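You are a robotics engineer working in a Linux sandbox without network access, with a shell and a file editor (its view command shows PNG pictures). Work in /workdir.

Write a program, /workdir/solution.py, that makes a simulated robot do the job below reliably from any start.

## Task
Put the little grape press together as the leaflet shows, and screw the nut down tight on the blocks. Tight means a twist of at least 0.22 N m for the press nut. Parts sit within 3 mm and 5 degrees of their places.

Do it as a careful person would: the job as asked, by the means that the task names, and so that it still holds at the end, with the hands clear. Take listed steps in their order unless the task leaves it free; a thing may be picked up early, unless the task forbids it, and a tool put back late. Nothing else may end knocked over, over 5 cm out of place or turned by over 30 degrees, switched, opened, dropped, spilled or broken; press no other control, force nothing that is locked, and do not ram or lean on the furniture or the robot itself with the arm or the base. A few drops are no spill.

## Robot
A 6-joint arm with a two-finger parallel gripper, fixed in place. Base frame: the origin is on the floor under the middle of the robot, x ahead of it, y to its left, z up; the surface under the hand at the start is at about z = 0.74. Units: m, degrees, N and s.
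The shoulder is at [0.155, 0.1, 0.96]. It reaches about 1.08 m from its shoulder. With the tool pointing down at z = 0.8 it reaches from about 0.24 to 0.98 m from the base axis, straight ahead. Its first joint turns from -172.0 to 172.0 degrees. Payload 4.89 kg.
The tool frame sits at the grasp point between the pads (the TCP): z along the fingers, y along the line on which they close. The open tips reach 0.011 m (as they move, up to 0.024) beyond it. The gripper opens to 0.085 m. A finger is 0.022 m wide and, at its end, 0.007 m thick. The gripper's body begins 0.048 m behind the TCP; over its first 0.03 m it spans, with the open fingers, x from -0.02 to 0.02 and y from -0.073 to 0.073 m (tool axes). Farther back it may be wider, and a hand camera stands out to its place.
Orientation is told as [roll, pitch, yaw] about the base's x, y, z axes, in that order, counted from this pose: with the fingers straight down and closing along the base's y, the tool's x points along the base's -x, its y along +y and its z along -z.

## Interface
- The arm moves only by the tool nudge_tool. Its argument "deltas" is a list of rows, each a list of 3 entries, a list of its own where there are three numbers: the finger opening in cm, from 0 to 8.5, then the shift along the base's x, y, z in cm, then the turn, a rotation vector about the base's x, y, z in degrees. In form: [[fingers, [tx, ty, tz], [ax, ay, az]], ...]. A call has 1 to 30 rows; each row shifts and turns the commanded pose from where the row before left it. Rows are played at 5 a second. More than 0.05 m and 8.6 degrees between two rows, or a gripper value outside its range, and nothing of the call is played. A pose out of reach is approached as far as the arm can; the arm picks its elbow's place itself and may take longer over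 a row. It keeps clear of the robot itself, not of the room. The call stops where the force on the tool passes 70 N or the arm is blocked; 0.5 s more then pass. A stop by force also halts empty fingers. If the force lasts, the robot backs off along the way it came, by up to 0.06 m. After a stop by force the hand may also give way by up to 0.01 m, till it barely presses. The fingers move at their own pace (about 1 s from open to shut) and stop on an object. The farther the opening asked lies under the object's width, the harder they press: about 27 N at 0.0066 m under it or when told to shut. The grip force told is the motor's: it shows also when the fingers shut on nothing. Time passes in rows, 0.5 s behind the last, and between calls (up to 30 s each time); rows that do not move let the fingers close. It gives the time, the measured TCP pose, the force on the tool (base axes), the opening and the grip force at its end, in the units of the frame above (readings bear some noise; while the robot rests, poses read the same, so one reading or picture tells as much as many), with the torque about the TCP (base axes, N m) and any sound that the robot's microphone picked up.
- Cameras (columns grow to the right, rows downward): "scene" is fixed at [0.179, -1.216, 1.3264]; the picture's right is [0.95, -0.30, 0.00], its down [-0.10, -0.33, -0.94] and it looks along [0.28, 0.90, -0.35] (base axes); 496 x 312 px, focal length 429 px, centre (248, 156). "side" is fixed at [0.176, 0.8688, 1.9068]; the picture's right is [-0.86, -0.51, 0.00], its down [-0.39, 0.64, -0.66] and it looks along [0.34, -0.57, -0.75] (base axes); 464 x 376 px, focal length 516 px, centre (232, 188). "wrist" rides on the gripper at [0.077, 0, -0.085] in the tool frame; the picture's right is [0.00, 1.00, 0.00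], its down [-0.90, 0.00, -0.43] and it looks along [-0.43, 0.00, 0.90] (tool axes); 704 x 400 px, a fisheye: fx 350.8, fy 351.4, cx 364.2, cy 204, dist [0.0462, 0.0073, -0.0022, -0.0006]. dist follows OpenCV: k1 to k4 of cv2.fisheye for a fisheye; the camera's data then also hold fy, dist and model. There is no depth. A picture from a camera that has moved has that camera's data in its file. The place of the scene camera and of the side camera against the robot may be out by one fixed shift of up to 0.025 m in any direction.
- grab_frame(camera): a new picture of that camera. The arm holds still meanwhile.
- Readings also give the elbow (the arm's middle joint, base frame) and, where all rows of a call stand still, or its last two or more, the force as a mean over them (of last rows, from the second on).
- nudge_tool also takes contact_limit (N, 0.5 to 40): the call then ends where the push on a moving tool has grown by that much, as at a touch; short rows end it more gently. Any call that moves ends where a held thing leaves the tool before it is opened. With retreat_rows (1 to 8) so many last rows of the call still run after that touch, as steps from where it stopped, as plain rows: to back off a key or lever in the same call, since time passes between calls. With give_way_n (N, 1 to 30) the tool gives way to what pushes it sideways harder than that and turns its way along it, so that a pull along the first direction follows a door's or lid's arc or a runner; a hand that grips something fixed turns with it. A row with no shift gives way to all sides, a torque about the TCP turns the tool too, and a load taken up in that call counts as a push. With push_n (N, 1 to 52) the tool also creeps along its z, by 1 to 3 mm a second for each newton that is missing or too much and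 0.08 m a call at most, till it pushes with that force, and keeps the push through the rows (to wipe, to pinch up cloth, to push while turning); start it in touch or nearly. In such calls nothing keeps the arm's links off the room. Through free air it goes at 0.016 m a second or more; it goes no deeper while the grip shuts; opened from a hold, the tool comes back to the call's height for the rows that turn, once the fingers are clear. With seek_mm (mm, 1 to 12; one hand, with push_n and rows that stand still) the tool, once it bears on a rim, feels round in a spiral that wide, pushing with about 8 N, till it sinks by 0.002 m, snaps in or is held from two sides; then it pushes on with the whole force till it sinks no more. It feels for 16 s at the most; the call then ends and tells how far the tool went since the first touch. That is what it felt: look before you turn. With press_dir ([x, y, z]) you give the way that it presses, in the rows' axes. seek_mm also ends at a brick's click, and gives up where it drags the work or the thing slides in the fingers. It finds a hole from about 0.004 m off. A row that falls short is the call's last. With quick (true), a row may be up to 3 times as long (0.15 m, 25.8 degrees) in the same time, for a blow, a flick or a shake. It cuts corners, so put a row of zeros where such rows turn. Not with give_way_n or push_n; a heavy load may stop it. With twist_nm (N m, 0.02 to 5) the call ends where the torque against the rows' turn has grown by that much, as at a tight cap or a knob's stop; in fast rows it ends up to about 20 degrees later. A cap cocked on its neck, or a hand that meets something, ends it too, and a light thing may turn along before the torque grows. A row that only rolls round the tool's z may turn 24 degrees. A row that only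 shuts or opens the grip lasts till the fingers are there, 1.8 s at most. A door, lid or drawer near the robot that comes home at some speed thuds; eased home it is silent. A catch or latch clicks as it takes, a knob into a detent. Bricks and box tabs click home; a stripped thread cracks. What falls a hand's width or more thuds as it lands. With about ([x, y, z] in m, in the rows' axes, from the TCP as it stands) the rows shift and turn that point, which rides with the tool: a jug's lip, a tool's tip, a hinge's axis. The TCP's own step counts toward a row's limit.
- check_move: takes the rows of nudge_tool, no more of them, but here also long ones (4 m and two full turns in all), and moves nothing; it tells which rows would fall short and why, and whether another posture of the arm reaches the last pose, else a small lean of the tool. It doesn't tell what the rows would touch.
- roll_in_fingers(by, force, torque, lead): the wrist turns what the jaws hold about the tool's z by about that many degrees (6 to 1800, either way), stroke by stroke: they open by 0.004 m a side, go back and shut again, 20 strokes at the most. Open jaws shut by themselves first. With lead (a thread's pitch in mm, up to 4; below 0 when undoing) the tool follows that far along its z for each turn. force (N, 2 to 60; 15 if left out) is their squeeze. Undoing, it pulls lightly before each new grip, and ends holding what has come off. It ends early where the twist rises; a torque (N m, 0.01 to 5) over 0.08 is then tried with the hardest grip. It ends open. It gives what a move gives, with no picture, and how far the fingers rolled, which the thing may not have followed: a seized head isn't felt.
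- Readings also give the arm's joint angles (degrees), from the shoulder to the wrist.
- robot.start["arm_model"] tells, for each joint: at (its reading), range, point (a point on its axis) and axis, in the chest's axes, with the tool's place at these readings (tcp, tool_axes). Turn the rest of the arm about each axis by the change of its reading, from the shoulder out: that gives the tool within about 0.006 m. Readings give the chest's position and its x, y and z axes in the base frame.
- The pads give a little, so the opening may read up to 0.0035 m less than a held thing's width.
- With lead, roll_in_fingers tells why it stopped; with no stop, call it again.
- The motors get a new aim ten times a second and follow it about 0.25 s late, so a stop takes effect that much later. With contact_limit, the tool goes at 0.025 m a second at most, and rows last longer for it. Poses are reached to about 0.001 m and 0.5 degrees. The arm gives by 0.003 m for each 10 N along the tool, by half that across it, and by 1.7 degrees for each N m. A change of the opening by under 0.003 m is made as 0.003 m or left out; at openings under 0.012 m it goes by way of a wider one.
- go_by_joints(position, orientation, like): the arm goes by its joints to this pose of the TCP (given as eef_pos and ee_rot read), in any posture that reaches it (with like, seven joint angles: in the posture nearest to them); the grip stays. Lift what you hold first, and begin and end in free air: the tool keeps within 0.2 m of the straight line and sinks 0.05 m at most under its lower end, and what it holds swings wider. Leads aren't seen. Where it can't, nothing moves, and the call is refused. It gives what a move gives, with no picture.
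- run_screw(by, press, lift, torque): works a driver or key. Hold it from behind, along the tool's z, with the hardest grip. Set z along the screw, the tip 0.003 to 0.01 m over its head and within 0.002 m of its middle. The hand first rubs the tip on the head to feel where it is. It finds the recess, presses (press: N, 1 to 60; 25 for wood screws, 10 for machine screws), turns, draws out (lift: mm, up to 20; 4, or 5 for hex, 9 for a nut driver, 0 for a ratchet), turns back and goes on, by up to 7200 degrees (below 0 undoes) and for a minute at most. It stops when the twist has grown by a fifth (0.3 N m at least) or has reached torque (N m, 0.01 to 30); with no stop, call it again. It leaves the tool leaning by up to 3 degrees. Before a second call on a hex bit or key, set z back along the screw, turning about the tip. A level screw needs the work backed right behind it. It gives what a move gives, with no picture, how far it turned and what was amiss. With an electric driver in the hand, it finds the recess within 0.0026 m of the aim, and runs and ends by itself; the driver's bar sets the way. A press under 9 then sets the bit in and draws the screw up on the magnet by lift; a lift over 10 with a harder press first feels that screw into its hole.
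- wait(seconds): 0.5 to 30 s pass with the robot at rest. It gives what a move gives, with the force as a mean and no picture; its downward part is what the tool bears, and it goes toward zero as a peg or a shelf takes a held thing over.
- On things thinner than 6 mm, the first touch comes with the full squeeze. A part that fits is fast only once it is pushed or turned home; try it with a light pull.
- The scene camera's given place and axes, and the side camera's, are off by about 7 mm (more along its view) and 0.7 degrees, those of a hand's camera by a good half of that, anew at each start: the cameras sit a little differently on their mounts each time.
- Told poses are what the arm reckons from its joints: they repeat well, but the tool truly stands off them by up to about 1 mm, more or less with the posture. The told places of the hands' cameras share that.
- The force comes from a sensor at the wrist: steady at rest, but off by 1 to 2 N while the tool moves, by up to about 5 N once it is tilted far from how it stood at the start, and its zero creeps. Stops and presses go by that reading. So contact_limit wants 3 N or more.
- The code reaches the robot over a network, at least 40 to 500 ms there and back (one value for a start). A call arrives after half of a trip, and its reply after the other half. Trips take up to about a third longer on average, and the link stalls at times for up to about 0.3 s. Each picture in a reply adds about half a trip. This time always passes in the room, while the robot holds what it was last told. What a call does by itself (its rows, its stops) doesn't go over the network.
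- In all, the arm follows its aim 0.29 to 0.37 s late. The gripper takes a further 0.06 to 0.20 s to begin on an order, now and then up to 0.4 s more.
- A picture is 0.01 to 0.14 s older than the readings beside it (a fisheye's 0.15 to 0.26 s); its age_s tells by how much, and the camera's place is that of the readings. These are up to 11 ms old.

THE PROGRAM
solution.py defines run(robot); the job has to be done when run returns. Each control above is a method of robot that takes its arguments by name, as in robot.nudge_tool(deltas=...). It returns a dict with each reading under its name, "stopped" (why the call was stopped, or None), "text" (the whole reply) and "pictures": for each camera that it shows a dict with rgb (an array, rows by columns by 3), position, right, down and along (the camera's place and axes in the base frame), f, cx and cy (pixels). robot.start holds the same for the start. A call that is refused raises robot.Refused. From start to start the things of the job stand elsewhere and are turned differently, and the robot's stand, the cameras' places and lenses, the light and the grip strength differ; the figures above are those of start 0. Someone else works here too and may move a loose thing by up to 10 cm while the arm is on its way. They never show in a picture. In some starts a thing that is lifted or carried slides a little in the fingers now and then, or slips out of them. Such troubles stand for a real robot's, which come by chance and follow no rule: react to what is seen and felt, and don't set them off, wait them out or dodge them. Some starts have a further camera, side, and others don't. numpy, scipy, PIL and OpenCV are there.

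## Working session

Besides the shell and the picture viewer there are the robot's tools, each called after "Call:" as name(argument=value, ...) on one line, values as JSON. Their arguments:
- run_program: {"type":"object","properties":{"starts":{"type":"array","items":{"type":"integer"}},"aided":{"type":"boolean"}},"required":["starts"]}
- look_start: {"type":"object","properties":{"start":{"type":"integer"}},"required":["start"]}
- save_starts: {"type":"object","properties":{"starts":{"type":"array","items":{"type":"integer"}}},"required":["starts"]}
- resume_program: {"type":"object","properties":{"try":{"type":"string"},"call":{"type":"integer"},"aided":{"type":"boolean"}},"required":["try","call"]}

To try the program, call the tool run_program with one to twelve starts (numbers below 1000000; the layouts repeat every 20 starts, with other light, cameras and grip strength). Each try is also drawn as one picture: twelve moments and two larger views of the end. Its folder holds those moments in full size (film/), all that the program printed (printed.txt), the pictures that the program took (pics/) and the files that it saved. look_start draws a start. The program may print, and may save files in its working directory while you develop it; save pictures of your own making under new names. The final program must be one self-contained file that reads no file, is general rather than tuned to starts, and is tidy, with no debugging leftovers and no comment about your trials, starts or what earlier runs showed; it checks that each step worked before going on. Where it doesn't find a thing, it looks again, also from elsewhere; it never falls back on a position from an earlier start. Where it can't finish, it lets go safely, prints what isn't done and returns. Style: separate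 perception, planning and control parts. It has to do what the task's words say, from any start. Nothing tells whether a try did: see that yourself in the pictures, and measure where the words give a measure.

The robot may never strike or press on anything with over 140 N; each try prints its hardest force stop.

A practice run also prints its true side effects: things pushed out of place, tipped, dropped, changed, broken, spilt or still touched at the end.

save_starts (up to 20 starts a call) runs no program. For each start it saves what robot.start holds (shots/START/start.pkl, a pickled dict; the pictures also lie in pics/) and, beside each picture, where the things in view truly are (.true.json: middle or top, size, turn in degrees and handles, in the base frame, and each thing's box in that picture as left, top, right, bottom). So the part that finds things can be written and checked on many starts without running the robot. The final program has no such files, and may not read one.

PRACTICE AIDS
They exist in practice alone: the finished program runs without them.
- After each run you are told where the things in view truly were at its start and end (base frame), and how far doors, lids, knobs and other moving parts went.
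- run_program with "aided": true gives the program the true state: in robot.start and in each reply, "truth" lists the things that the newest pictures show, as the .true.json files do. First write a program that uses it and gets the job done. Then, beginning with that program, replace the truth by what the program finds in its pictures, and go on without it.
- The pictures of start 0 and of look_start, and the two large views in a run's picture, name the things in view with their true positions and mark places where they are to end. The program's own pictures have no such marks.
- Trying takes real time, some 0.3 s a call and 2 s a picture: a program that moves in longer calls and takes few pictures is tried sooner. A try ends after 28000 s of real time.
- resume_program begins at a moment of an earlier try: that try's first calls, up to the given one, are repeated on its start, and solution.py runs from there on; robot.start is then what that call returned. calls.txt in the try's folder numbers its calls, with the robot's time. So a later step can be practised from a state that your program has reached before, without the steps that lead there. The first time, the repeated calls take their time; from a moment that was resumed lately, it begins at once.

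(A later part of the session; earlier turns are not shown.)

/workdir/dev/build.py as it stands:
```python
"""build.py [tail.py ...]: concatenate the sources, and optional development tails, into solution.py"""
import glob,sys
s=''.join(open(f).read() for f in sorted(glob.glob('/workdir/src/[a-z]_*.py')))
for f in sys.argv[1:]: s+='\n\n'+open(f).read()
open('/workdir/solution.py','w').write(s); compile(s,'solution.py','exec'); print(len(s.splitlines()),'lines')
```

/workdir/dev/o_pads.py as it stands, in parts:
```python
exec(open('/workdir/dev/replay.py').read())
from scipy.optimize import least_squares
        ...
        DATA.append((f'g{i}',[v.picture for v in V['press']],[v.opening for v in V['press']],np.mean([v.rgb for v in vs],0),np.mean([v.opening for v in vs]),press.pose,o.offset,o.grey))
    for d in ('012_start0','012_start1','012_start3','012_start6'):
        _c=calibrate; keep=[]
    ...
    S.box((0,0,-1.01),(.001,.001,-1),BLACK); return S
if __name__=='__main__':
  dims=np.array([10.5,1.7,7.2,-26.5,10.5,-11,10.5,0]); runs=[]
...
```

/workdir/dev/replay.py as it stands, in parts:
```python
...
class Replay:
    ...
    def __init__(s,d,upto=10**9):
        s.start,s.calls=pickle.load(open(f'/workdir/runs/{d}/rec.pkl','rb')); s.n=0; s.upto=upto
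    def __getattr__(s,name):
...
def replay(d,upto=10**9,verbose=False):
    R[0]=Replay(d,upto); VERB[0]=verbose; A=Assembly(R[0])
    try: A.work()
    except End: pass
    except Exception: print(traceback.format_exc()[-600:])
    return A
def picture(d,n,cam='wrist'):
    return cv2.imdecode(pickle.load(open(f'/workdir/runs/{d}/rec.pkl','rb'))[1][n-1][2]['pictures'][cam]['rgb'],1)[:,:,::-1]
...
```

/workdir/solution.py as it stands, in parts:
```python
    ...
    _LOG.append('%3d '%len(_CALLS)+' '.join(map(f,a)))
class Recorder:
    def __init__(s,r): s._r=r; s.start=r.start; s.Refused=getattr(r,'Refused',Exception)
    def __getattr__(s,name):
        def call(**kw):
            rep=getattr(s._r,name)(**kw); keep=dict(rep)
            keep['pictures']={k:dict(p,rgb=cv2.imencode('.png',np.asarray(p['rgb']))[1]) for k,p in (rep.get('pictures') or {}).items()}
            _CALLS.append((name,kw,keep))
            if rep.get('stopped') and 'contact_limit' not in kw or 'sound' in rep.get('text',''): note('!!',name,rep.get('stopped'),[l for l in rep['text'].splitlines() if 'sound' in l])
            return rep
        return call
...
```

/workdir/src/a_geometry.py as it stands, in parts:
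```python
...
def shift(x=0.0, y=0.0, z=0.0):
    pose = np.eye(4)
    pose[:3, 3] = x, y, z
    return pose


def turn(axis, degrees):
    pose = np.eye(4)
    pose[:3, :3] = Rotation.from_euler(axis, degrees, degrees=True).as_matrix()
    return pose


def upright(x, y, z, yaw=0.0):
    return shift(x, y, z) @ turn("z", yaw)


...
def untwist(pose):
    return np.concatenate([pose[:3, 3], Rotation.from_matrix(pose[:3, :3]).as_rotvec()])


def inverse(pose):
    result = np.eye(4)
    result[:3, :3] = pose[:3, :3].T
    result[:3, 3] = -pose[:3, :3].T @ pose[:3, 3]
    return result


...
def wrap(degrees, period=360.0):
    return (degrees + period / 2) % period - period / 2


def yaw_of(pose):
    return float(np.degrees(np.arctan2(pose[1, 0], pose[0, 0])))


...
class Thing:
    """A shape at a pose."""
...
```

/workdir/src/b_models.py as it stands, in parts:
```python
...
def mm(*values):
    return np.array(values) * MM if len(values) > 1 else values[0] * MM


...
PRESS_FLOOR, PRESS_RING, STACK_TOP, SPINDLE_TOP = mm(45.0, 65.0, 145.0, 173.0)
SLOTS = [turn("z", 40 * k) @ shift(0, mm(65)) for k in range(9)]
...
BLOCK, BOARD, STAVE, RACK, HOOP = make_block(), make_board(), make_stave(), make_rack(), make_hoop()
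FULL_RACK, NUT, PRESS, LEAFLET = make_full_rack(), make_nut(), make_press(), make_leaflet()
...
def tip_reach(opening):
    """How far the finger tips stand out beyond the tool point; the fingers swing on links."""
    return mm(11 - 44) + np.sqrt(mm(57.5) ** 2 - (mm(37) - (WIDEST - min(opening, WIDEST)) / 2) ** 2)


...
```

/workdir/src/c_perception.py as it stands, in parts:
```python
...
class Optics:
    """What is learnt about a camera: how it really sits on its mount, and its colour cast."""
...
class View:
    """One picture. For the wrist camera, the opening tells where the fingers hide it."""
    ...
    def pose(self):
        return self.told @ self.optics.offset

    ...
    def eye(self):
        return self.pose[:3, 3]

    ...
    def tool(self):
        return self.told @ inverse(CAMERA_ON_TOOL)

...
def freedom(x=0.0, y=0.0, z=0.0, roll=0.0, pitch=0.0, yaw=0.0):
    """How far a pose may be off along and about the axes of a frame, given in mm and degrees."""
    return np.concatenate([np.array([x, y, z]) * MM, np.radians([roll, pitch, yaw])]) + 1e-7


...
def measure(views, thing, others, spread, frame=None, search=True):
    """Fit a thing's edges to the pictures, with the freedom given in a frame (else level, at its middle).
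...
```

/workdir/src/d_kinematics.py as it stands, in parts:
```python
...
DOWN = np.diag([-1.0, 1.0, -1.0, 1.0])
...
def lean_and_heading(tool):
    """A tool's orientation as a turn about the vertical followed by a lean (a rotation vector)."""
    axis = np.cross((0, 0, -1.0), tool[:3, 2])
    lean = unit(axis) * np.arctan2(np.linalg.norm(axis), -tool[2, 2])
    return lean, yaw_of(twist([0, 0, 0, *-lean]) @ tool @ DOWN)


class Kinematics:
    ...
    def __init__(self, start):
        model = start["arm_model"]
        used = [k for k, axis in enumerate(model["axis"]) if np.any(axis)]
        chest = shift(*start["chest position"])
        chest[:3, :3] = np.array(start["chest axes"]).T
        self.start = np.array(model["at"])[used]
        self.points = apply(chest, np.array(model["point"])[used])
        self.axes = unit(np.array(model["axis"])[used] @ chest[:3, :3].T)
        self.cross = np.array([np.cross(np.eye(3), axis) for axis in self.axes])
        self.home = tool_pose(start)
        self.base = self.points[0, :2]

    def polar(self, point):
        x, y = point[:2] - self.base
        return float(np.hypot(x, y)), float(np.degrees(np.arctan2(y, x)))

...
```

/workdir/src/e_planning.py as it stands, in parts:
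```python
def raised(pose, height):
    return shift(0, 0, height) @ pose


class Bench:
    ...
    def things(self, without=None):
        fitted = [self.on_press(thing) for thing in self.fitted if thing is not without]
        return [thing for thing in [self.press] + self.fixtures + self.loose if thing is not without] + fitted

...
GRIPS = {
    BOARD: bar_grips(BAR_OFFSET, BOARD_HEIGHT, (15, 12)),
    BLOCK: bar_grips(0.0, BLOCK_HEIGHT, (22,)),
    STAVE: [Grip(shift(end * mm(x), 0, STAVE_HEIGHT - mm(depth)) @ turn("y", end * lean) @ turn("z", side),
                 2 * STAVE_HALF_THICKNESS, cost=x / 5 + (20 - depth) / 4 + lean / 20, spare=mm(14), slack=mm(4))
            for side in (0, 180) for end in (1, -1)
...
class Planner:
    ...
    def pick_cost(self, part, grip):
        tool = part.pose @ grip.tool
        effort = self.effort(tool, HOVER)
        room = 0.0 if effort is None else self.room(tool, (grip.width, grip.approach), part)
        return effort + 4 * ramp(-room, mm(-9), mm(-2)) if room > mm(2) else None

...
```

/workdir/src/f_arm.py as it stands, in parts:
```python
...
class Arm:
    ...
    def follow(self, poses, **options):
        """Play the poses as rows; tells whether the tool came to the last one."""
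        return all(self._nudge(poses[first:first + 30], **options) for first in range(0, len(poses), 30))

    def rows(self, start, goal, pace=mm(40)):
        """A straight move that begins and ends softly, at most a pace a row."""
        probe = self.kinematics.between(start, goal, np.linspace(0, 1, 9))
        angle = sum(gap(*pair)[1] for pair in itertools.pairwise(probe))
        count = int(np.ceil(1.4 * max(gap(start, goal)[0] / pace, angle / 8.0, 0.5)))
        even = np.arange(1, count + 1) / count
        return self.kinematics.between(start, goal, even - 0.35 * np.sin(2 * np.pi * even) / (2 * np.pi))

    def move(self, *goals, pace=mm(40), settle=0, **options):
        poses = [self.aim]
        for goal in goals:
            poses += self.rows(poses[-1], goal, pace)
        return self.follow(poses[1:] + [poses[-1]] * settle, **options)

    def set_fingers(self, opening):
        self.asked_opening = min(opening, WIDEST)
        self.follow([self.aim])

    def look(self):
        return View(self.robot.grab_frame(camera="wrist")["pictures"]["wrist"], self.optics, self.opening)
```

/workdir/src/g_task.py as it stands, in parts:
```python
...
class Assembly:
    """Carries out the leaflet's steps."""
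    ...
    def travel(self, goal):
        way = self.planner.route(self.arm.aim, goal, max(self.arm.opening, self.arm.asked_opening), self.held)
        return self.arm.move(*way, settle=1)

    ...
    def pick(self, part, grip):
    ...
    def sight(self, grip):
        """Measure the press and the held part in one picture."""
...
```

View /workdir/tmp/v.png

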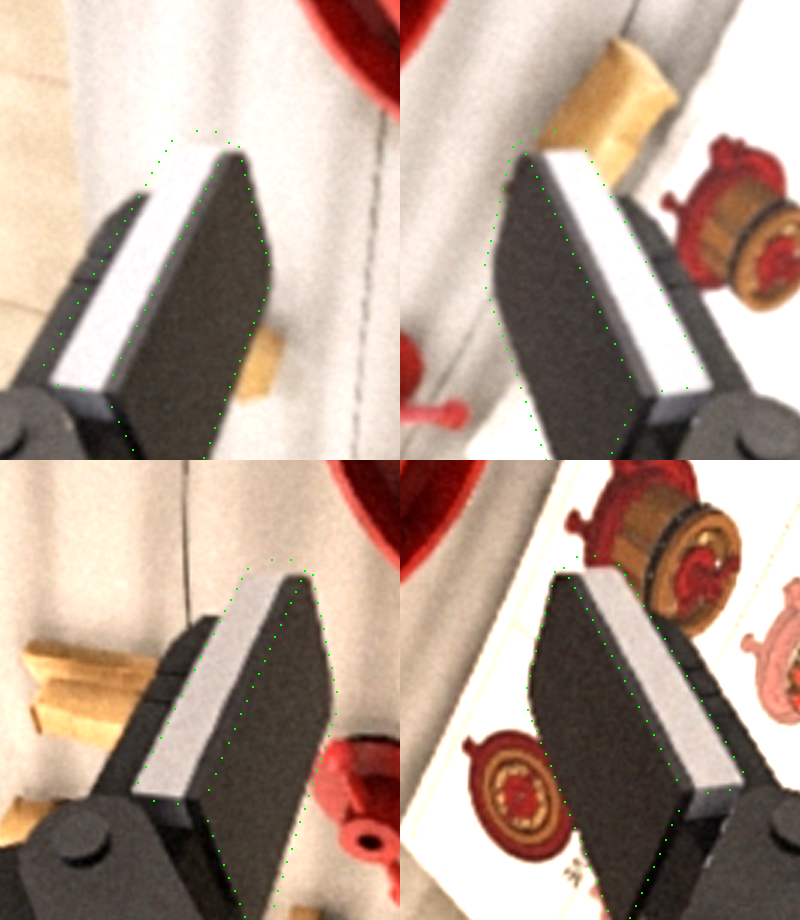

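```bash
cd /workdir && cat > dev/t_log.py <<'E'
import pickle, time, traceback
def err(pose):
    v=untwist(pose); return '['+' '.join('%.1f'%x for x in v[:3]*1e3)+' | '+' '.join('%.1f'%x for x in np.degrees(v[3:]))+']'
_LOG=[]; _CALLS=[]; _SNAP=[]; _A=[None]; _RESUME=None
SHAPES={s.name:s for s in (BLOCK,BOARD,STAVE,RACK,HOOP,FULL_RACK,NUT,PRESS,LEAFLET)}
def note(*a):
    f=lambda x: '%.4g'%x if isinstance(x,(float,np.floating)) else str(np.round(x,4).tolist()) if isinstance(x,np.ndarray) else str(x)
    _LOG.append('%3d '%len(_CALLS)+' '.join(map(f,a)))
def _pack(x):
    if isinstance(x,Thing): return ('T',x.shape.name,x.pose.tolist())
    if isinstance(x,Shape): return ('S',x.name)
    if isinstance(x,list): return [_pack(y) for y in x]
    if isinstance(x,np.ndarray): return ('A',x.tolist())
    return x
def _unpack(x):
    if isinstance(x,list): return [_unpack(y) for y in x]
    if isinstance(x,tuple) and x[0]=='T': return Thing(SHAPES[x[1]],x[2])
    if isinstance(x,tuple) and x[0]=='S': return SHAPES[x[1]]
    if isinstance(x,tuple) and x[0]=='A': return np.array(x[1])
    return x
def snapshot(A):
    return dict(bench={k:_pack(v) for k,v in vars(A.bench).items()},offset=A.arm.optics.offset.tolist(),grey=A.arm.optics.grey.tolist(),asked=float(A.arm.asked_opening))
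def restore(A,s):
    for k,v in s['bench'].items(): setattr(A.bench,k,_unpack(v))
    A.arm.optics.offset=np.array(s['offset']); A.arm.optics.grey=np.array(s['grey'],np.float32); A.arm.asked_opening=s['asked']
class Recorder:
    def __init__(s,r): s._r=r; s.start=r.start; s.Refused=getattr(r,'Refused',Exception)
    def __getattr__(s,name):
        def call(**kw):
            _SNAP.append(snapshot(_A[0]))
            rep=getattr(s._r,name)(**kw); keep=dict(rep)
            keep['pictures']={k:dict(p,rgb=cv2.imencode('.png',np.asarray(p['rgb']))[1]) for k,p in (rep.get('pictures') or {}).items()}
            _CALLS.append((name,kw,keep))
            if rep.get('stopped') and not {'contact_limit','twist_nm','seek_mm'}&set(kw) or 'heard' in rep.get('text',''): note('!!',name,(rep.get('stopped') or '')[:60],[l for l in rep['text'].splitlines() if 'heard' in l])
            return rep
        return call
_init=Assembly.__init__
def _new_init(self,robot):
    if _RESUME: robot.start=dict(_RESUME['start'],**{k:v for k,v in robot.start.items() if k!='arm_model'})
    _init(self,robot); _A[0]=self
    if _RESUME: self.kinematics.__init__(_RESUME['start']); restore(self,_RESUME)
Assembly.__init__=_new_init
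_run=run
def run(robot):
    t=time.process_time(); rec=Recorder(robot)
    try: _run(rec)
    except Exception: _LOG.append(traceback.format_exc()); print(_LOG[-1][-400:])
    finally:
        note('cpu',time.process_time()-t); _SNAP.append(snapshot(_A[0]))
        open('log.txt','w').write('\n'.join(_LOG)+'\n'); pickle.dump((rec.start,_CALLS),open('rec.pkl','wb')); pickle.dump((_SNAP,_RESUME),open('snap.pkl','wb'))
E
cat > dev/resume.py <<'E'
"""resume.py RUN CALL: writes tmp/t_resume.py with the program's state after that call of a recorded try"""
import sys,pickle,numpy as np
def plain(x):
    if isinstance(x,dict): return {k:plain(v) for k,v in x.items()}
    if isinstance(x,(list,)): return [plain(v) for v in x]
    if isinstance(x,tuple): return tuple(plain(v) for v in x)
    return x.tolist() if isinstance(x,(np.ndarray,np.generic)) else x
def write(snap,start):
    snap=dict(snap,start={k:start[k] for k in ('arm_model','chest position','chest axes','eef_pos','ee_rot')})
    open('/workdir/tmp/t_resume.py','w').write('_RESUME='+repr(plain(snap))+'\n')
if __name__=='__main__':
    d,n=sys.argv[1],int(sys.argv[2]); snaps,res=pickle.load(open(f'/workdir/runs/{d}/snap.pkl','rb'))
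    write(snaps[n],res['start'] if res else pickle.load(open(f'/workdir/runs/{d}/rec.pkl','rb'))[0])
E
cat > /tmp/t.py <<'E'
exec(open('/workdir/dev/replay.py').read())
A=replay('012_start3'); print(R[0].n,len(A.bench.fitted),[t.shape.name for t in A.bench.loose])
src=open('/workdir/dev/t_log.py').read(); exec(src[src.index('def _pack'):src.index('class Recorder')])
import resume; resume.write(snapshot(A),R[0].start)
E
python3 /tmp/t.py
cat > tmp/t_nut.py <<'E'
def _work(self):
    arm,bench=self.arm,self.bench
    part=[p for p in bench.loose if p.shape is NUT][0]
    best=None
    for grip in GRIPS[NUT]:
        c=self.planner.pick_cost(part,grip)
        if c is not None and (best is None or c<best[0]): best=c,grip
    grip=best[1]
    self.pick(part,grip)
    az=self.kinematics.polar(bench.press.pose[:3,3])[1]
    def tool_at(z,heading): return upright(*bench.press.pose[:2,3],bench.level+z,heading)@turn('z',yaw_of(self.held.pose@np.eye(4)) if False else 0)@NUTROT@inverse(self.held.pose)
    NUTROT=np.eye(4)
    if abs(wrap(lean_and_heading(tool_at(.2,0))[1]))>90: NUTROT=turn('z',180)
    h=az+90
    self.travel(tool_at(SPINDLE_TOP+mm(25),h)); self.sight(grip)
    arm.move(tool_at(SPINDLE_TOP+mm(6),h),pace=mm(10),settle=1); self.sight(grip)
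    arm.move(tool_at(STACK_TOP,h),pace=mm(2),contact_limit=4)
    def state(tag): note(tag,err(inverse(bench.press.pose)@arm.tool@self.held.pose),arm.reading['wrist_force'],arm.reading['torque'],arm.reading['joint angles'][-1],(arm.reading['stopped'] or '')[:70])
    state('touch'); self.sight(grip)
    for k in range(8):
        a=arm.aim; c=(a@self.held.pose)[:3,3]
        arm.follow([shift(*c)@turn('z',-7.5*j)@shift(*-c)@a for j in (1,2,3,3,3)],push_n=4)
        state('turn'); arm.aim=arm.tool
    self.sight(grip)
Assembly.work=_work
E
python3 dev/build.py dev/t_log.py tmp/t_resume.py tmp/t_nut.py; tail -2 runs/012_start3/calls.txt | cut -c1-200
```

```text
268 16 ['nut']
1413 lines
267 551.5 s nudge_tool
268 553.0 s nudge_tool
```

Call:
resume_program(try="012_start3", call=268, aided=true)

```text
start 3: the program ran to its end; ended at 592 s after 22 calls; force stops 0; side effects: gp nut is still touched; picture: runs/013_start3/film.png
truly, at the start (base frame, m): grape press middle [0.729, 0.006, 0.827], turned 4.0 degrees; half board middle [0.526, -0.214, 0.758], turned -173.0 degrees; half board middle [0.5, -0.43, 0.758], turned -35.0 degrees; notched block middle [0.457, -0.023, 0.759], turned 106.0 degrees; notched block middle [0.485, -0.319, 0.759], turned 18.0 degrees; notched block middle [0.817, -0.26, 0.759], turned -125.0 degrees; notched block middle [0.625, -0.396, 0.759], turned -74.0 degrees; oak stave middle [0.462, 0.286, 0.798], turned -93.0 degrees; oak stave middle [0.46, 0.234, 0.798], turned -93.0 degrees; oak stave middle [0.457, 0.182, 0.798], turned -93.0 degrees; oak stave middle [0.507, 0.284, 0.798], turned -93.0 degrees; oak stave middle [0.505, 0.232, 0.798], turned -93.0 degrees; oak stave middle [0.502, 0.18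, 0.798], turned -93.0 degrees; oak stave middle [0.552, 0.281, 0.798], turned -93.0 degrees; oak stave middle [0.549, 0.229, 0.798], turned -93.0 degrees; oak stave middle [0.547, 0.177, 0.798], turned -93.0 degrees
truly, at the end (base frame, m): grape press middle [0.729, 0.006, 0.827], turned 4.0 degrees; half board middle [0.73, -0.011, 0.803], turned -177.0 degrees; half board middle [0.727, 0.051, 0.803], turned 3.0 degrees; notched block middle [0.701, 0.018, 0.834], turned 93.0 degrees; notched block middle [0.756, 0.022, 0.834], turned 94.0 degrees; notched block middle [0.731, -0.008, 0.866], turned -176.0 degrees; notched block middle [0.727, 0.048, 0.866], turned 3.0 degrees; oak stave middle [0.766, 0.072, 0.835], turned -37.0 degrees; oak stave middle [0.787, -0.009, 0.835], turned 64.0 degrees; oak stave middle [0.674, -0.016, 0.835], turned 124.0 degrees; oak stave middle [0.71, -0.043, 0.835], turned 163.0 degrees; oak stave middle [0.663, 0.027, 0.835], turned -96.0 degrees; oak stave middle [0.684, 0.066, 0.835], turned 43.0 degrees; oak stave middle [0.725, 0.085, 0.835], turned -176.0 degrees; oak stave middle [0.755, -0.04, 0.835], turned -157.0 degrees; oak stave middle [0.792, 0.035, 0.835], turned -76.0 degrees
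```

```bash
cd /workdir; d=$(ls -d runs/* | tail -1); echo $d; cut -c1-200 $d/log.txt
```

```text
runs/013_start3
  2 pick nut 0.8722 0.9626 [-0.4 -0.3 0.1 | 0.0 0.0 2.0]
  4   down [-0.5 0.3 -0.4 | 0.0 0.0 -0.0] None
  5   shut 0.0307 32.8 [-1.0, 0.6, 1.8]
  9   wide 0.8209 [-0.0 -0.0 -0.6 | -0.0 -0.1 -0.0]
  9   sight 0.8 [0.3 -0.0 0.1 | -0.0 0.0 0.0] 0.8176 [-0.3 0.1 0.3 | 0.0 0.0 0.0]
 11   wide 0.8209 [0.2 -0.0 -0.4 | -0.0 -0.2 -0.0]
 11   sight 0.8222 [0.4 -0.0 -0.0 | -0.0 0.0 0.0] 0.7949 [0.2 0.1 0.2 | 0.0 0.0 0.1]
 12 touch [-0.2 -0.4 155.7 | 0.1 0.1 -92.0] [-1.1, 0.4, -1.2] [-0.03, 0.03, 0.01] -101.5 stopped in row 18: the force on the tool changed by as much as was ask
 13   wide 0.791 [0.1 -0.0 0.0 | 0.0 -0.2 0.0]
 13   sight 0.806 [0.4 -0.0 0.1 | -0.0 -0.0 0.0] 0.875 [-0.1 0.1 0.2 | 0.0 0.0 0.0]
 14 turn [-0.1 -0.6 155.3 | 0.1 0.1 -114.4] [0.7, 0.1, -0.1] [0.0, -0.03, -0.01] -79 
 15 turn [-0.0 -0.6 155.2 | 0.1 0.1 -136.9] [1.0, 0.3, -0.2] [-0.08, 0.01, 0.01] -56.6 
 16 turn [-0.0 -0.7 155.1 | 0.2 0.0 -159.2] [2.6, -3.1, -0.6] [-0.09, -0.05, 0.02] -34.3 
 17 turn [-0.2 -0.5 154.9 | -0.4 -0.2 178.0] [2.3, -2.2, -0.1] [-0.07, 0.0, 0.06] -11.5 
 18 turn [-0.1 -0.5 154.8 | -0.5 -0.1 155.6] [3.2, -1.9, -0.8] [-0.12, -0.02, 0.05] 10.9 
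 19 turn [-0.2 -0.5 154.7 | -0.2 -0.1 133.3] [2.3, -2.4, 0.0] [-0.17, -0.01, 0.04] 33.2 
 20 turn [-0.2 -0.7 154.6 | -0.4 0.1 110.6] [2.6, -2.1, 0.0] [-0.07, 0.0, 0.06] 55.9 
 21 turn [-0.3 -0.7 154.5 | -0.3 0.2 88.4] [-0.8, -3.3, 0.5] [-0.05, 0.08, 0.05] 78.2 
 22   wide 0.8074 [0.1 -0.0 -0.2 | -0.0 0.1 -0.0]
 22   sight 0.806 [0.5 -0.0 -0.0 | -0.0 0.0 0.0] 0.7769 [0.0 -0.4 0.0 | 0.0 0.0 -0.2]
 22 cpu 1.706
```

```bash
cd /workdir; ls runs | tail -3; tail -2 runs/013_start3/calls.txt; cat > tmp/t_nut2.py <<'E'
def _work(self):
    arm,bench=self.arm,self.bench
    part=[p for p in bench.loose if p.shape is NUT][0]
    best=None
    for grip in GRIPS[NUT]:
        c=self.planner.pick_cost(part,grip)
        if c is not None and (best is None or c<best[0]): best=c,grip
    grip=best[1]
    self.pick(part,grip)
    az=self.kinematics.polar(bench.press.pose[:3,3])[1]
    NUTROT=np.eye(4)
    def tool_at(z,heading): return upright(*bench.press.pose[:2,3],bench.level+z,heading)@NUTROT@inverse(self.held.pose)
    if abs(wrap(lean_and_heading(tool_at(.2,0))[1]))>90: NUTROT=turn('z',180)
    h=az+90
    self.travel(tool_at(SPINDLE_TOP+mm(25),h)); self.sight(grip)
    arm.move(tool_at(SPINDLE_TOP+mm(6),h),pace=mm(10),settle=1); self.sight(grip)
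    arm.move(tool_at(STACK_TOP,h),pace=mm(2),contact_limit=4)
    def state(tag): note(tag,err(inverse(bench.press.pose)@arm.tool@self.held.pose),arm.reading['wrist_force'],arm.reading['torque'],arm.reading['joint angles'][-1],arm.opening,(arm.reading['stopped'] or '')[:70])
    state('touch')
    z=(arm.tool@self.held.pose)[2,3]-bench.level
    for k in range(16):
        a=arm.aim
        opts=dict(push_n=4) if k==0 else {}
        ok=arm.follow([raised(a,0 if k==0 else -mm(1.0)*j/12)@turn('z',15*j) for j in list(range(1,13))+[12]*3],twist_nm=0.15,**opts)
        state('turn')
        if arm.reading['stopped']: break
        z=(arm.tool@self.held.pose)[2,3]-bench.level
        arm.aim=arm.tool; arm.set_fingers(mm(45)); state('  open')
        up=raised(arm.aim,mm(26))
        arm.follow(arm.rows(arm.aim,up,mm(15))+[up@turn('z',-22.5*j) for j in range(1,9)]+[up@turn('z',-180)])
        if k%3==0:
            view=arm.look(); nut,sup=measure([view],Thing(NUT,tool_at(z,h)@self.held.pose),bench.things(),freedom(1,1,1,0,0,3))
            note('  nut',sup,err(inverse(bench.press.pose)@nut.pose))
        arm.move(tool_at(z,h),pace=mm(10),settle=1)
        arm.set_fingers(0); state('  shut')
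    arm.aim=arm.tool
    for k in range(14):
        arm.follow([arm.aim@turn('z',3)]*4); state('more')
        if abs(arm.reading['torque'][2])>.9: break
    view=arm.look()
    arm.set_fingers(mm(45)); state('  open')
    arm.move(raised(arm.aim,mm(60)))
Assembly.work=_work
E
python3 dev/build.py dev/t_log.py tmp/t_resume.py tmp/t_nut2.py
```

```text
012_start3
012_start6
013_start3
289 592.3 s nudge_tool
290 592.3 s grab_frame
1431 lines
```

Call:
resume_program(try="012_start3", call=268, aided=true)

```text
start 3: the program ran to its end; ended at 731 s after 89 calls; force stops 0; side effects: none; picture: runs/014_start3/film.png
truly, at the start (base frame, m): grape press middle [0.729, 0.006, 0.827], turned 4.0 degrees; half board middle [0.526, -0.214, 0.758], turned -173.0 degrees; half board middle [0.5, -0.43, 0.758], turned -35.0 degrees; notched block middle [0.457, -0.023, 0.759], turned 106.0 degrees; notched block middle [0.485, -0.319, 0.759], turned 18.0 degrees; notched block middle [0.817, -0.26, 0.759], turned -125.0 degrees; notched block middle [0.625, -0.396, 0.759], turned -74.0 degrees; oak stave middle [0.462, 0.286, 0.798], turned -93.0 degrees; oak stave middle [0.46, 0.234, 0.798], turned -93.0 degrees; oak stave middle [0.457, 0.182, 0.798], turned -93.0 degrees; oak stave middle [0.507, 0.284, 0.798], turned -93.0 degrees; oak stave middle [0.505, 0.232, 0.798], turned -93.0 degrees; oak stave middle [0.502, 0.18, 0.798], turned -93.0 degrees; oak stave middle [0.552, 0.281, 0.798], turned -93.0 degrees; oak stave middle [0.549, 0.229, 0.798], turned -93.0 degrees; oak stave middle [0.547, 0.177, 0.798], turned -93.0 degrees
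truly, at the end (base frame, m): grape press middle [0.729, 0.007, 0.827], turned 4.0 degrees; half board middle [0.73, -0.011, 0.803], turned -177.0 degrees; half board middle [0.727, 0.051, 0.803], turned 3.0 degrees; notched block middle [0.701, 0.018, 0.834], turned 93.0 degrees; notched block middle [0.756, 0.022, 0.834], turned 93.0 degrees; notched block middle [0.73, -0.008, 0.866], turned -177.0 degrees; notched block middle [0.728, 0.048, 0.866], turned 3.0 degrees; oak stave middle [0.766, 0.072, 0.835], turned -37.0 degrees; oak stave middle [0.786, -0.009, 0.835], turned 64.0 degrees; oak stave middle [0.674, -0.016, 0.835], turned 124.0 degrees; oak stave middle [0.71, -0.042, 0.835], turned 163.0 degrees; oak stave middle [0.663, 0.027, 0.835], turned -96.0 degrees; oak stave middle [0.684, 0.066, 0.835], turned 43.0 degrees; oak stave middle [0.725, 0.085, 0.835], turned -176.0 degrees; oak stave middle [0.755, -0.04, 0.835], turned -157.0 degrees; top hoop middle [0.728, 0.021, 0.882], turned -142.0 degrees
```

```bash
cd /workdir; d=$(ls -d runs/* | tail -1); echo $d; tail -n +8 $d/log.txt | cut -c1-150
```

```text
runs/014_start3
 12 touch [-0.2 -0.3 155.8 | 0.3 0.1 -91.3] [-0.8, 0.5, -2.1] [-0.09, -0.01, 0.01] -101.9 0.0307 stopped in row 18: the force on the tool changed by a
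 13 turn [-0.4 -0.6 155.0 | 0.3 -0.4 88.2] [0.3, -5.8, 0.3] [-0.23, 0.12, 0.04] 78.5 0.0307 
 14   open [-0.3 -0.6 155.1 | 0.3 -0.4 88.1] [0.3, 0.4, 0.6] [-0.04, 0.02, 0.01] 78.6 0.0454 
 16   nut 0.8528 [-0.2 -0.2 154.8 | 0.0 -0.0 -92.9]
 18   shut [-0.1 1.1 153.5 | -0.4 -0.1 -91.4] [-3.1, 0.4, 1.2] [-0.06, 0.02, 0.03] -101.4 0.0307 
 19 turn [-0.5 -2.3 152.7 | -0.1 0.4 88.4] [0.2, -10.8, 0.4] [-0.28, -0.07, 0.05] 78.5 0.0307 
 20   open [-0.5 -2.4 152.8 | -0.1 0.4 88.3] [0.5, 0.6, 0.4] [-0.06, 0.08, 0.02] 78.7 0.0454 
 23   shut [-0.1 0.0 152.2 | -0.2 0.1 -91.7] [-0.6, 0.2, 0.6] [-0.01, -0.02, 0.02] -101.4 0.0307 
 24 turn [-0.2 -1.1 151.4 | 0.0 -0.0 88.3] [-1.4, -3.3, 0.4] [-0.05, -0.28, 0.07] 78.6 0.0307 
 25   open [0.1 0.5 151.5 | 0.5 -0.2 88.3] [0.1, 0.3, 0.4] [-0.02, 0.0, 0.03] 78.6 0.0454 
 28   shut [-0.1 1.3 151.3 | -0.1 0.2 -91.3] [0.7, 0.2, 0.7] [-0.02, -0.04, 0.04] -101.7 0.0307 
 29 turn [-0.2 -2.1 150.2 | -0.0 0.2 88.3] [-1.0, -10.6, 2.5] [-0.23, -0.1, 0.05] 78.6 0.0307 
 30   open [-0.3 -2.2 150.2 | -0.0 0.2 88.2] [0.3, 0.7, 0.4] [-0.08, 0.02, 0.01] 78.7 0.0454 
 32   nut 0.8765 [0.1 -0.0 152.2 | 0.0 -0.0 -93.6]
 34   shut [-0.5 -0.1 150.0 | -0.3 0.2 -91.4] [-2.2, 0.2, 0.3] [-0.07, -0.01, 0.05] -101.6 0.0307 
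 35 turn [-0.2 -1.1 149.2 | 0.0 -0.2 88.2] [-1.3, -3.1, 0.4] [-0.2, -0.22, 0.05] 78.7 0.0307 
 36   open [-0.2 1.3 149.0 | 0.0 -0.2 88.7] [0.1, 0.3, 0.6] [-0.03, -0.01, 0.02] 78.4 0.0454 
 39   shut [-0.4 0.8 149.2 | -0.1 -0.2 -91.2] [-1.8, 0.4, 0.8] [-0.04, -0.15, 0.04] -101.7 0.0307 
 40 turn [-0.3 -2.0 148.1 | -0.1 0.1 88.5] [-2.7, -8.8, 1.6] [-0.23, -0.12, 0.06] 78.4 0.0307 
 41   open [-0.3 -2.1 148.1 | -0.1 0.1 88.4] [0.2, 0.8, 0.4] [-0.08, 0.02, 0.01] 78.5 0.0454 
 44   shut [-0.3 0.3 148.3 | -0.4 0.5 -91.7] [-2.0, 0.4, 0.7] [-0.01, 0.1, 0.03] -101.3 0.0307 
 45 turn [-0.3 -1.7 147.4 | 0.0 -0.0 88.2] [-0.1, -5.3, 0.4] [-0.23, -0.2, 0.06] 78.7 0.0307 
 46   open [-0.3 -1.8 147.4 | 0.0 -0.0 88.0] [0.1, 0.7, 0.4] [-0.07, -0.01, 0.02] 78.8 0.0454 
 48   nut 0.8466 [0.2 0.0 149.6 | 0.0 -0.0 -95.2]
 50   shut [-0.2 1.6 147.1 | -0.2 -0.2 -91.3] [-2.8, 0.2, 0.5] [-0.04, -0.06, 0.0] -101.5 0.0307 
 51 turn [-0.2 -2.6 146.2 | -0.3 0.4 88.4] [0.7, -12.9, 0.4] [-0.37, 0.12, 0.05] 78.6 0.0307 
 52   open [-0.2 -2.7 146.2 | -0.3 0.4 88.3] [0.4, 0.8, 0.5] [-0.07, 0.02, 0.01] 78.7 0.0454 
 55   shut [-0.3 -0.1 146.0 | -0.4 0.1 -91.7] [0.6, 0.4, 1.0] [-0.04, 0.09, 0.02] -101.3 0.0307 
 56 turn [-0.1 -0.8 145.2 | -0.1 -0.1 88.1] [-2.2, -2.9, 0.9] [-0.1, -0.04, 0.05] 78.8 0.0307 
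 57   open [0.3 0.5 144.9 | -0.1 -0.1 88.1] [0.1, 0.1, 0.0] [0.02, 0.0, 0.01] 78.9 0.0454 
 60   shut [-0.2 1.0 145.3 | -0.1 -0.1 -91.2] [-3.8, 0.7, 1.6] [-0.04, 0.06, 0.01] -101.7 0.0307 
 61 turn [-0.5 -1.7 144.4 | 0.1 0.3 88.2] [-1.2, -8.3, 0.1] [-0.25, -0.03, 0.05] 78.7 0.0307 
 62   open [-0.4 -1.7 144.4 | 0.0 0.3 88.1] [0.5, 0.7, 0.1] [-0.08, 0.06, 0.01] 78.9 0.0454 
 64   nut 0.8282 [-0.2 0.0 147.0 | 0.0 -0.0 -96.7]
 66   shut [-0.3 2.4 144.6 | -0.4 -0.0 -91.0] [-1.5, 1.1, 2.0] [0.03, 0.2, 0.03] -101.7 0.0307 
 67 turn [-0.2 -1.1 143.7 | -0.4 0.2 88.5] [-0.3, -9.1, 0.9] [-0.26, -0.23, 0.05] 78.6 0.0301 
 68   open [-0.2 -1.2 143.7 | -0.4 0.2 88.4] [0.3, 0.4, 0.2] [-0.02, 0.01, 0.01] 78.7 0.0448 
 71   shut [-0.1 0.5 144.0 | -0.0 0.1 -91.6] [-0.5, 0.3, 0.6] [-0.06, -0.14, 0.03] -101.4 0.0301 
 72 turn [-0.2 -1.8 143.1 | -0.2 0.2 88.4] [-0.6, 0.9, 1.9] [-0.11, 0.07, 0.07] 78.5 0.0301 stopped in row 14: the torque grew by the amount asked; th
 73 more [-0.3 -1.8 143.0 | -0.1 0.1 85.8] [-0.2, 0.5, 0.6] [-0.1, -0.29, 0.14] 81.2 0.0301 
 74 more [-0.3 -1.7 143.0 | -0.1 0.1 83.0] [-0.3, 0.5, 0.6] [-0.11, -0.28, 0.19] 84 0.0301 
 75 more [-0.4 -1.7 143.0 | -0.1 0.1 79.8] [-0.9, 1.1, 1.0] [-0.14, -0.04, 0.19] 87.1 0.0301 
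 76 more [-0.5 -1.7 143.0 | -0.1 0.1 77.0] [-0.6, 1.0, 1.2] [-0.09, 0.1, 0.21] 89.9 0.0301 
 77 more [-0.5 -1.7 142.9 | -0.1 0.1 73.9] [0.0, 0.6, 0.2] [-0.15, -0.26, 0.31] 93 0.0301 
 78 more [-0.5 -1.6 142.9 | -0.1 0.1 71.2] [0.2, 0.6, 0.9] [0.05, 0.28, 0.33] 95.7 0.0301 
 79 more [-0.5 -1.6 142.9 | -0.1 0.1 68.2] [0.1, 0.7, 0.8] [0.08, 0.26, 0.47] 98.7 0.0301 
 80 more [-0.6 -1.5 142.8 | -0.1 0.1 65.3] [0.1, 0.7, 1.2] [0.03, 0.26, 0.41] 101.6 0.0304 
 81 more [-0.6 -1.5 142.8 | -0.1 0.1 62.2] [0.7, 0.7, 0.4] [-0.19, -0.15, 0.3] 104.8 0.0304 
 82 more [-0.7 -1.1 143.0 | -0.1 0.1 59.1] [-0.7, 1.0, 0.5] [-0.21, -0.17, 0.33] 107.9 0.0307 
 83 more [-0.8 -1.3 142.9 | 0.0 0.2 56.1] [-2.6, 2.9, 0.9] [-0.16, -0.08, 0.28] 110.8 0.0307 
 84 more [-0.6 -1.1 142.9 | -0.1 -0.1 52.8] [-3.1, 2.7, 0.9] [-0.02, 0.02, 0.26] 114.1 0.0307 
 85 more [-1.1 -1.4 142.8 | 0.0 -0.1 50.1] [-2.5, 1.8, 0.1] [-0.02, 0.11, 0.27] 116.7 0.0307 
 86 more [-0.8 -1.2 142.8 | -0.2 0.3 46.8] [-4.8, 2.2, 1.7] [0.02, 0.16, 0.21] 120.1 0.0307 
 88   open [-0.8 -1.1 142.8 | -0.1 0.2 46.8] [0.3, 0.3, 0.6] [-0.02, 0.03, 0.01] 120.2 0.0451 
 89 cpu 2.08
```

```bash
cd /workdir && rm -f tmp/v.png; cat > /tmp/t.py <<'E'
exec(open('/workdir/dev/replay.py').read())
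st,calls=pickle.load(open('/workdir/runs/014_start3/rec.pkl','rb'))
print(calls[71][2]['text'][-330:])
ims=[picture('014_start3',n) for n in (64,87)]
cv2.imwrite('/workdir/tmp/v.png',np.hstack(ims))
E
python3 /tmp/t.py
```

```text
, 28.5, 0.0, 87.6, 116.2, 90.3, 78.5]
elbow: [0.261, -0.028, 1.333]
joints allow a turn about the tool's z of: [90.0, -250.0]
chest position: [0.0001, -0.0001, 0.9601]
chest axes: [[1.0, 0.0, 0.0], [0.0, 1.0, 0.0], [0.0, 0.0, 1.0]]
stopped in row 14: the torque grew by the amount asked; the commanded pose is now the measured one
```

View /workdir/tmp/v.png

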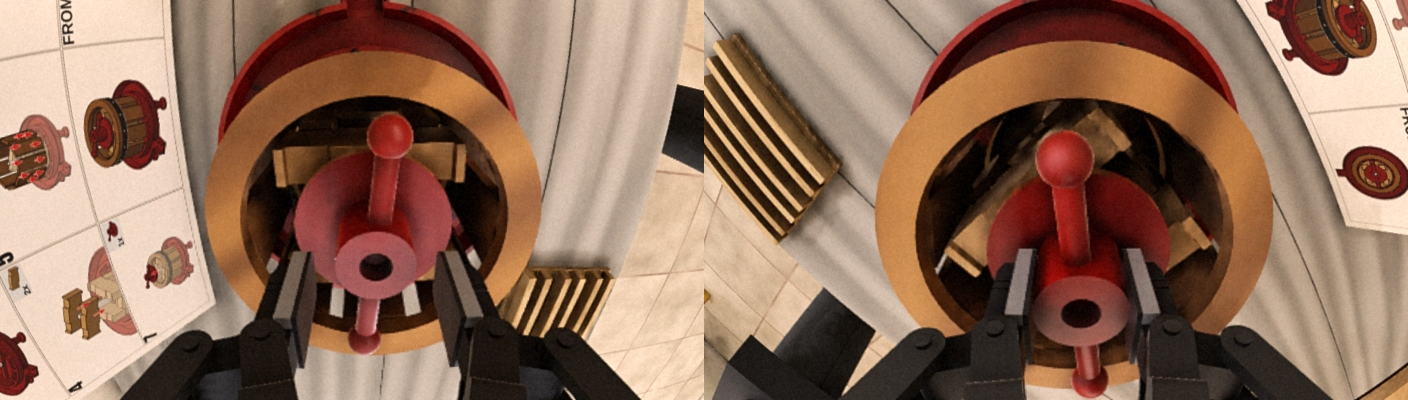

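```bash
cd /workdir && cat > /tmp/t.py <<'E'
exec(open('/workdir/dev/replay.py').read())
st,calls=pickle.load(open('/workdir/runs/014_start3/rec.pkl','rb')); snaps,res=pickle.load(open('/workdir/runs/014_start3/snap.pkl','rb'))
o=Optics(); o.offset=np.array(res['offset']); o.grey=np.array(res['grey'],np.float32)
P=np.array(snaps[-1]['bench']['press'][2])
for n in (64,87):
    p=calls[n-1][2]['pictures']['wrist']; v=View(dict(p,rgb=cv2.imdecode(p['rgb'],1)),o,calls[n-2][2]['gripper_width'])
    h=lean_and_heading(v.tool)[1]
    nut,s=measure([v],Thing(NUT,upright(*P[:2,3],P[2,3]+.146,h)),[],freedom(1,1,1,0,0,10))
    print(n,s,err(inverse(P)@nut.pose),'tool',wrap(h-yaw_of(P)))
    pr,s=measure([v],Thing(PRESS,P),[nut,Thing(HOOP,P@shift(0,0,.1295))],freedom(1,1,1,0,0,2)); print(s,err(inverse(P)@pr.pose))
E
python3 /tmp/t.py
```

```text
64 0.8271604938271605 [-0.2 -0.1 147.1 | 0.0 0.0 83.1] tool 88.53103842043225
0.5037406483790524 [-0.4 0.1 0.3 | 0.0 0.0 0.7]
87 0.8805970149253731 [-0.3 -0.3 145.3 | -0.0 -0.0 -127.1] tool -133.3230059912416
0.4262295081967213 [-0.1 -0.4 -0.0 | 0.0 0.0 -2.2]
```

```bash
cd /workdir && python3 dev/resume.py 014_start3 72 && cat > tmp/t_nut3.py <<'E'
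def _work(self):
    arm,bench=self.arm,self.bench
    def state(tag): note(tag,'%.1f'%arm.reading['joint angles'][-1],arm.reading['wrist_force'],arm.reading['torque'],arm.opening,(arm.reading['stopped'] or '')[:50])
    def see():
        v=arm.look(); P=bench.press.pose; h=lean_and_heading(v.tool)[1]
        r=max((measure([v],Thing(NUT,upright(*P[:2,3],P[2,3]+.1453,h+a)),[],freedom(1,1,1,0,0,8)) for a in (0,20,40,55)),key=lambda r:r[1])
        note('   nut',r[1],err(inverse(P)@r[0].pose),'tool %.1f'%wrap(h-yaw_of(P)))
    arm.set_fingers(mm(36)); state('open')
    arm.follow([arm.aim@turn('z',-22.5*j) for j in (1,2)]); state('back')
    arm.follow([arm.aim@turn('z',4*j) for j in range(1,30)],twist_nm=0.06); state('meet'); see()
    arm.set_fingers(0); state('shut')
    for k in range(16):
        arm.follow([arm.aim@turn('z',2.5)]*3); state('more')
        arm.reading=self.robot.wait(seconds=0.6); state('  wait')
        if k%4==3: see()
        if abs(arm.reading['torque'][2])>1.6 or arm.reading['joint angles'][-1]>166: break
    see()
    arm.set_fingers(mm(45)); state('  open')
    arm.move(raised(arm.aim,mm(60)))
Assembly.work=_work
E
python3 dev/build.py dev/t_log.py tmp/t_resume.py tmp/t_nut3.py; sed -n 339,341p runs/014_start3/calls.txt
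```

```text
1408 lines
339 704.2 s nudge_tool
340 707.6 s nudge_tool
341 709.1 s nudge_tool
```

Call:
resume_program(try="014_start3", call=340, aided=true)

```text
start 3: the program ran to its end; ended at 758 s after 41 calls; force stops 0; side effects: none; picture: runs/015_start3/film.png
truly, at the start (base frame, m): grape press middle [0.729, 0.006, 0.827], turned 4.0 degrees; half board middle [0.526, -0.214, 0.758], turned -173.0 degrees; half board middle [0.5, -0.43, 0.758], turned -35.0 degrees; notched block middle [0.457, -0.023, 0.759], turned 106.0 degrees; notched block middle [0.485, -0.319, 0.759], turned 18.0 degrees; notched block middle [0.817, -0.26, 0.759], turned -125.0 degrees; notched block middle [0.625, -0.396, 0.759], turned -74.0 degrees; oak stave middle [0.462, 0.286, 0.798], turned -93.0 degrees; oak stave middle [0.46, 0.234, 0.798], turned -93.0 degrees; oak stave middle [0.457, 0.182, 0.798], turned -93.0 degrees; oak stave middle [0.507, 0.284, 0.798], turned -93.0 degrees; oak stave middle [0.505, 0.232, 0.798], turned -93.0 degrees; oak stave middle [0.502, 0.18, 0.798], turned -93.0 degrees; oak stave middle [0.552, 0.281, 0.798], turned -93.0 degrees; oak stave middle [0.549, 0.229, 0.798], turned -93.0 degrees; oak stave middle [0.547, 0.177, 0.798], turned -93.0 degrees
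truly, at the end (base frame, m): grape press middle [0.729, 0.006, 0.827], turned 4.0 degrees; half board middle [0.73, -0.011, 0.803], turned -177.0 degrees; half board middle [0.728, 0.051, 0.803], turned 3.0 degrees; notched block middle [0.757, 0.022, 0.834], turned 92.0 degrees; notched block middle [0.73, -0.008, 0.866], turned -178.0 degrees; notched block middle [0.728, 0.048, 0.866], turned 2.0 degrees; oak stave middle [0.766, 0.072, 0.835], turned -37.0 degrees; oak stave middle [0.786, -0.009, 0.835], turned 64.0 degrees; oak stave middle [0.674, -0.016, 0.835], turned 124.0 degrees; oak stave middle [0.71, -0.042, 0.835], turned 163.0 degrees; oak stave middle [0.663, 0.027, 0.835], turned -96.0 degrees; oak stave middle [0.683, 0.066, 0.835], turned 43.0 degrees; oak stave middle [0.725, 0.085, 0.835], turned -176.0 degrees; oak stave middle [0.754, -0.04, 0.835], turned -157.0 degrees; top hoop middle [0.728, 0.021, 0.882], turned -142.0 degrees; press nut middle [0.728, 0.019, 0.903], turned 45.0 degrees
```

```bash
cd /workdir; d=$(ls -d runs/* | tail -1); echo $d; cut -c1-150 $d/log.txt
```

```text
runs/015_start3
  1 open 78.5 [0.0, 1.1, 0.8] [-0.17, 0.01, 0.03] 0.0355 
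  2 back 33.5 [0.3, 0.6, 0.5] [-0.05, 0.05, -0.01] 0.0358 
  3 meet 129.3 [-0.2, 0.9, 0.2] [-0.09, -0.03, 0.04] 0.0355 stopped in row 26: the torque grew by the amount a
  4    nut 0.8913 [-0.4 -0.1 145.7 | -0.0 -0.0 -98.9] tool -142.5
  5 shut 129.3 [-1.0, 3.5, 1.7] [0.0, 0.04, 0.08] 0.0304 
  6 more 131.9 [-2.3, 2.8, 2.1] [0.08, 0.18, 0.12] 0.0304 
  7   wait 132.0 [-0.6, 2.9, 0.5] [0.11, 0.21, 0.04] 0.0304 
  8 more 134.0 [0.4, 4.8, 0.9] [0.02, -0.02, 0.11] 0.0304 
  9   wait 134.2 [1.0, 4.3, 1.3] [0.32, 0.32, 0.05] 0.0304 
 10 more 136.5 [1.9, 4.2, 0.9] [0.21, 0.38, 0.15] 0.0304 
 11   wait 136.6 [0.4, 4.7, 0.5] [-0.24, -0.3, 0.01] 0.0304 
 12 more 139.0 [0.5, 4.5, 0.9] [0.11, 0.01, 0.11] 0.0304 
 13   wait 139.1 [1.5, 4.0, 0.4] [0.19, -0.03, 0.08] 0.0304 
 14    nut 0.8992 [-0.4 -0.3 145.4 | -0.0 -0.0 -110.3] tool -152.4
 15 more 141.4 [1.5, 4.6, 0.5] [-0.2, -0.29, 0.11] 0.0304 
 16   wait 141.5 [1.1, 4.7, 0.6] [-0.19, -0.31, 0.02] 0.0304 
 17 more 144.1 [2.1, 3.8, 0.5] [0.19, 0.11, 0.12] 0.0304 
 18   wait 144.2 [1.1, 4.1, 0.7] [0.16, 0.12, 0.08] 0.0304 
 19 more 146.4 [1.3, 4.3, 0.1] [-0.19, -0.14, 0.08] 0.0304 
 20   wait 146.5 [1.1, 4.3, 0.8] [-0.04, 0.22, 0.1] 0.0304 
 21 more 148.7 [1.8, 4.1, 0.5] [0.18, 0.38, 0.17] 0.0304 
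 22   wait 148.9 [0.9, 4.0, 0.1] [0.07, -0.13, 0.18] 0.0304 
 23    nut 0.8837 [-0.4 -0.3 145.2 | -0.0 -0.0 -121.7] tool -162.1
 24 more 151.4 [0.9, 3.5, 1.2] [0.55, 0.29, 0.21] 0.0304 
 25   wait 151.6 [1.3, 3.5, 0.5] [0.54, 0.16, 0.18] 0.0304 
 26 more 153.7 [1.5, 4.4, 0.6] [-0.19, 0.22, 0.17] 0.0304 
 27   wait 153.8 [1.4, 4.0, 1.1] [0.18, 0.27, 0.25] 0.0304 
 28 more 156.6 [0.8, 4.1, 0.2] [0.04, -0.18, 0.22] 0.0304 
 29   wait 156.7 [1.7, 4.1, 0.3] [-0.11, -0.15, 0.17] 0.0304 
 30 more 158.8 [1.8, 3.4, 0.5] [0.45, 0.07, 0.3] 0.0304 
 31   wait 159.0 [1.0, 3.9, 1.4] [0.25, 0.34, 0.23] 0.0304 
 32    nut 0.8629 [-0.3 -0.1 145.5 | -0.0 -0.0 -149.9] tool -172.2
 33 more 161.3 [1.7, 4.2, 0.5] [-0.3, -0.13, 0.19] 0.0304 
 34   wait 161.4 [1.4, 4.3, 0.3] [-0.36, -0.12, 0.09] 0.0304 
 35 more 163.7 [1.2, 4.6, 0.0] [-0.28, -0.1, 0.27] 0.0304 
 36   wait 163.9 [1.0, 5.0, -0.1] [-0.31, -0.09, 0.17] 0.0304 
 37 more 166.5 [0.9, 3.8, 0.1] [0.18, -0.02, 0.43] 0.0304 
 38   wait 166.7 [0.6, 4.0, 0.3] [0.13, -0.01, 0.2] 0.0304 
 39    nut 0.845 [-0.4 -0.1 145.5 | -0.0 -0.0 -137.5] tool -179.9
 40   open 166.7 [-0.1, 0.1, 0.1] [-0.01, -0.01, 0.04] 0.0451 
 41 cpu 2.681
```

```bash
cd /workdir && cat > tmp/t_nut3.py <<'E'
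def _work(self):
    arm,bench=self.arm,self.bench
    def state(tag): note(tag,'%.1f'%arm.reading['joint angles'][-1],arm.reading['wrist_force'],arm.reading['torque'],arm.opening,(arm.reading['stopped'] or '')[:50])
    P=bench.press.pose
    def see():
        v=arm.look(); h=lean_and_heading(v.tool)[1]
        r=max((measure([v],Thing(NUT,upright(*P[:2,3],P[2,3]+.1453,h+a)),[],freedom(1,1,1,0,0,6)) for a in (20,48)),key=lambda r:r[1])
        pr,s=measure([v],Thing(PRESS,P),[r[0],Thing(HOOP,P@shift(0,0,.1295))]+[Thing(STAVE,P@k@shift(0,0,.045)) for k in SLOTS],freedom(1,1,.3,0,0,2))
        note('   nut',r[1],err(inverse(P)@r[0].pose),'tool %.1f'%wrap(h-yaw_of(P)),s,err(inverse(P)@pr.pose),'off',err(inverse(v.tool)@r[0].pose))
    arm.set_fingers(mm(40)); state('open')
    up=raised(arm.aim,mm(28)); h=lean_and_heading(arm.aim)[1]
    arm.follow(arm.rows(arm.aim,up,mm(15))+[up@turn('z',-20*j) for j in range(1,9)])
    at=upright(*P[:2,3],P[2,3]+mm(145+15)+tip_reach(.04),h+160)@DOWN
    arm.move(raised(at,mm(5)),at,pace=mm(8),settle=1); state('down'); see()
    arm.follow([arm.aim@turn('z',5*j) for j in range(1,8)]); state('near')
    for k in range(44):
        arm.follow([arm.aim@turn('z',4)]); state('more')
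        if k%8==7: see()
        if abs(arm.reading['torque'][2])>1.5 or arm.reading['joint angles'][-1]>165 or 'heard' in arm.reading['text']: break
    see()
    arm.follow([arm.aim@turn('z',-5*j) for j in range(1,5)]); state('back'); see()
    arm.move(raised(arm.aim,mm(60)))
Assembly.work=_work
E
python3 dev/build.py dev/t_log.py tmp/t_resume.py tmp/t_nut3.py
```

```text
1411 lines
```

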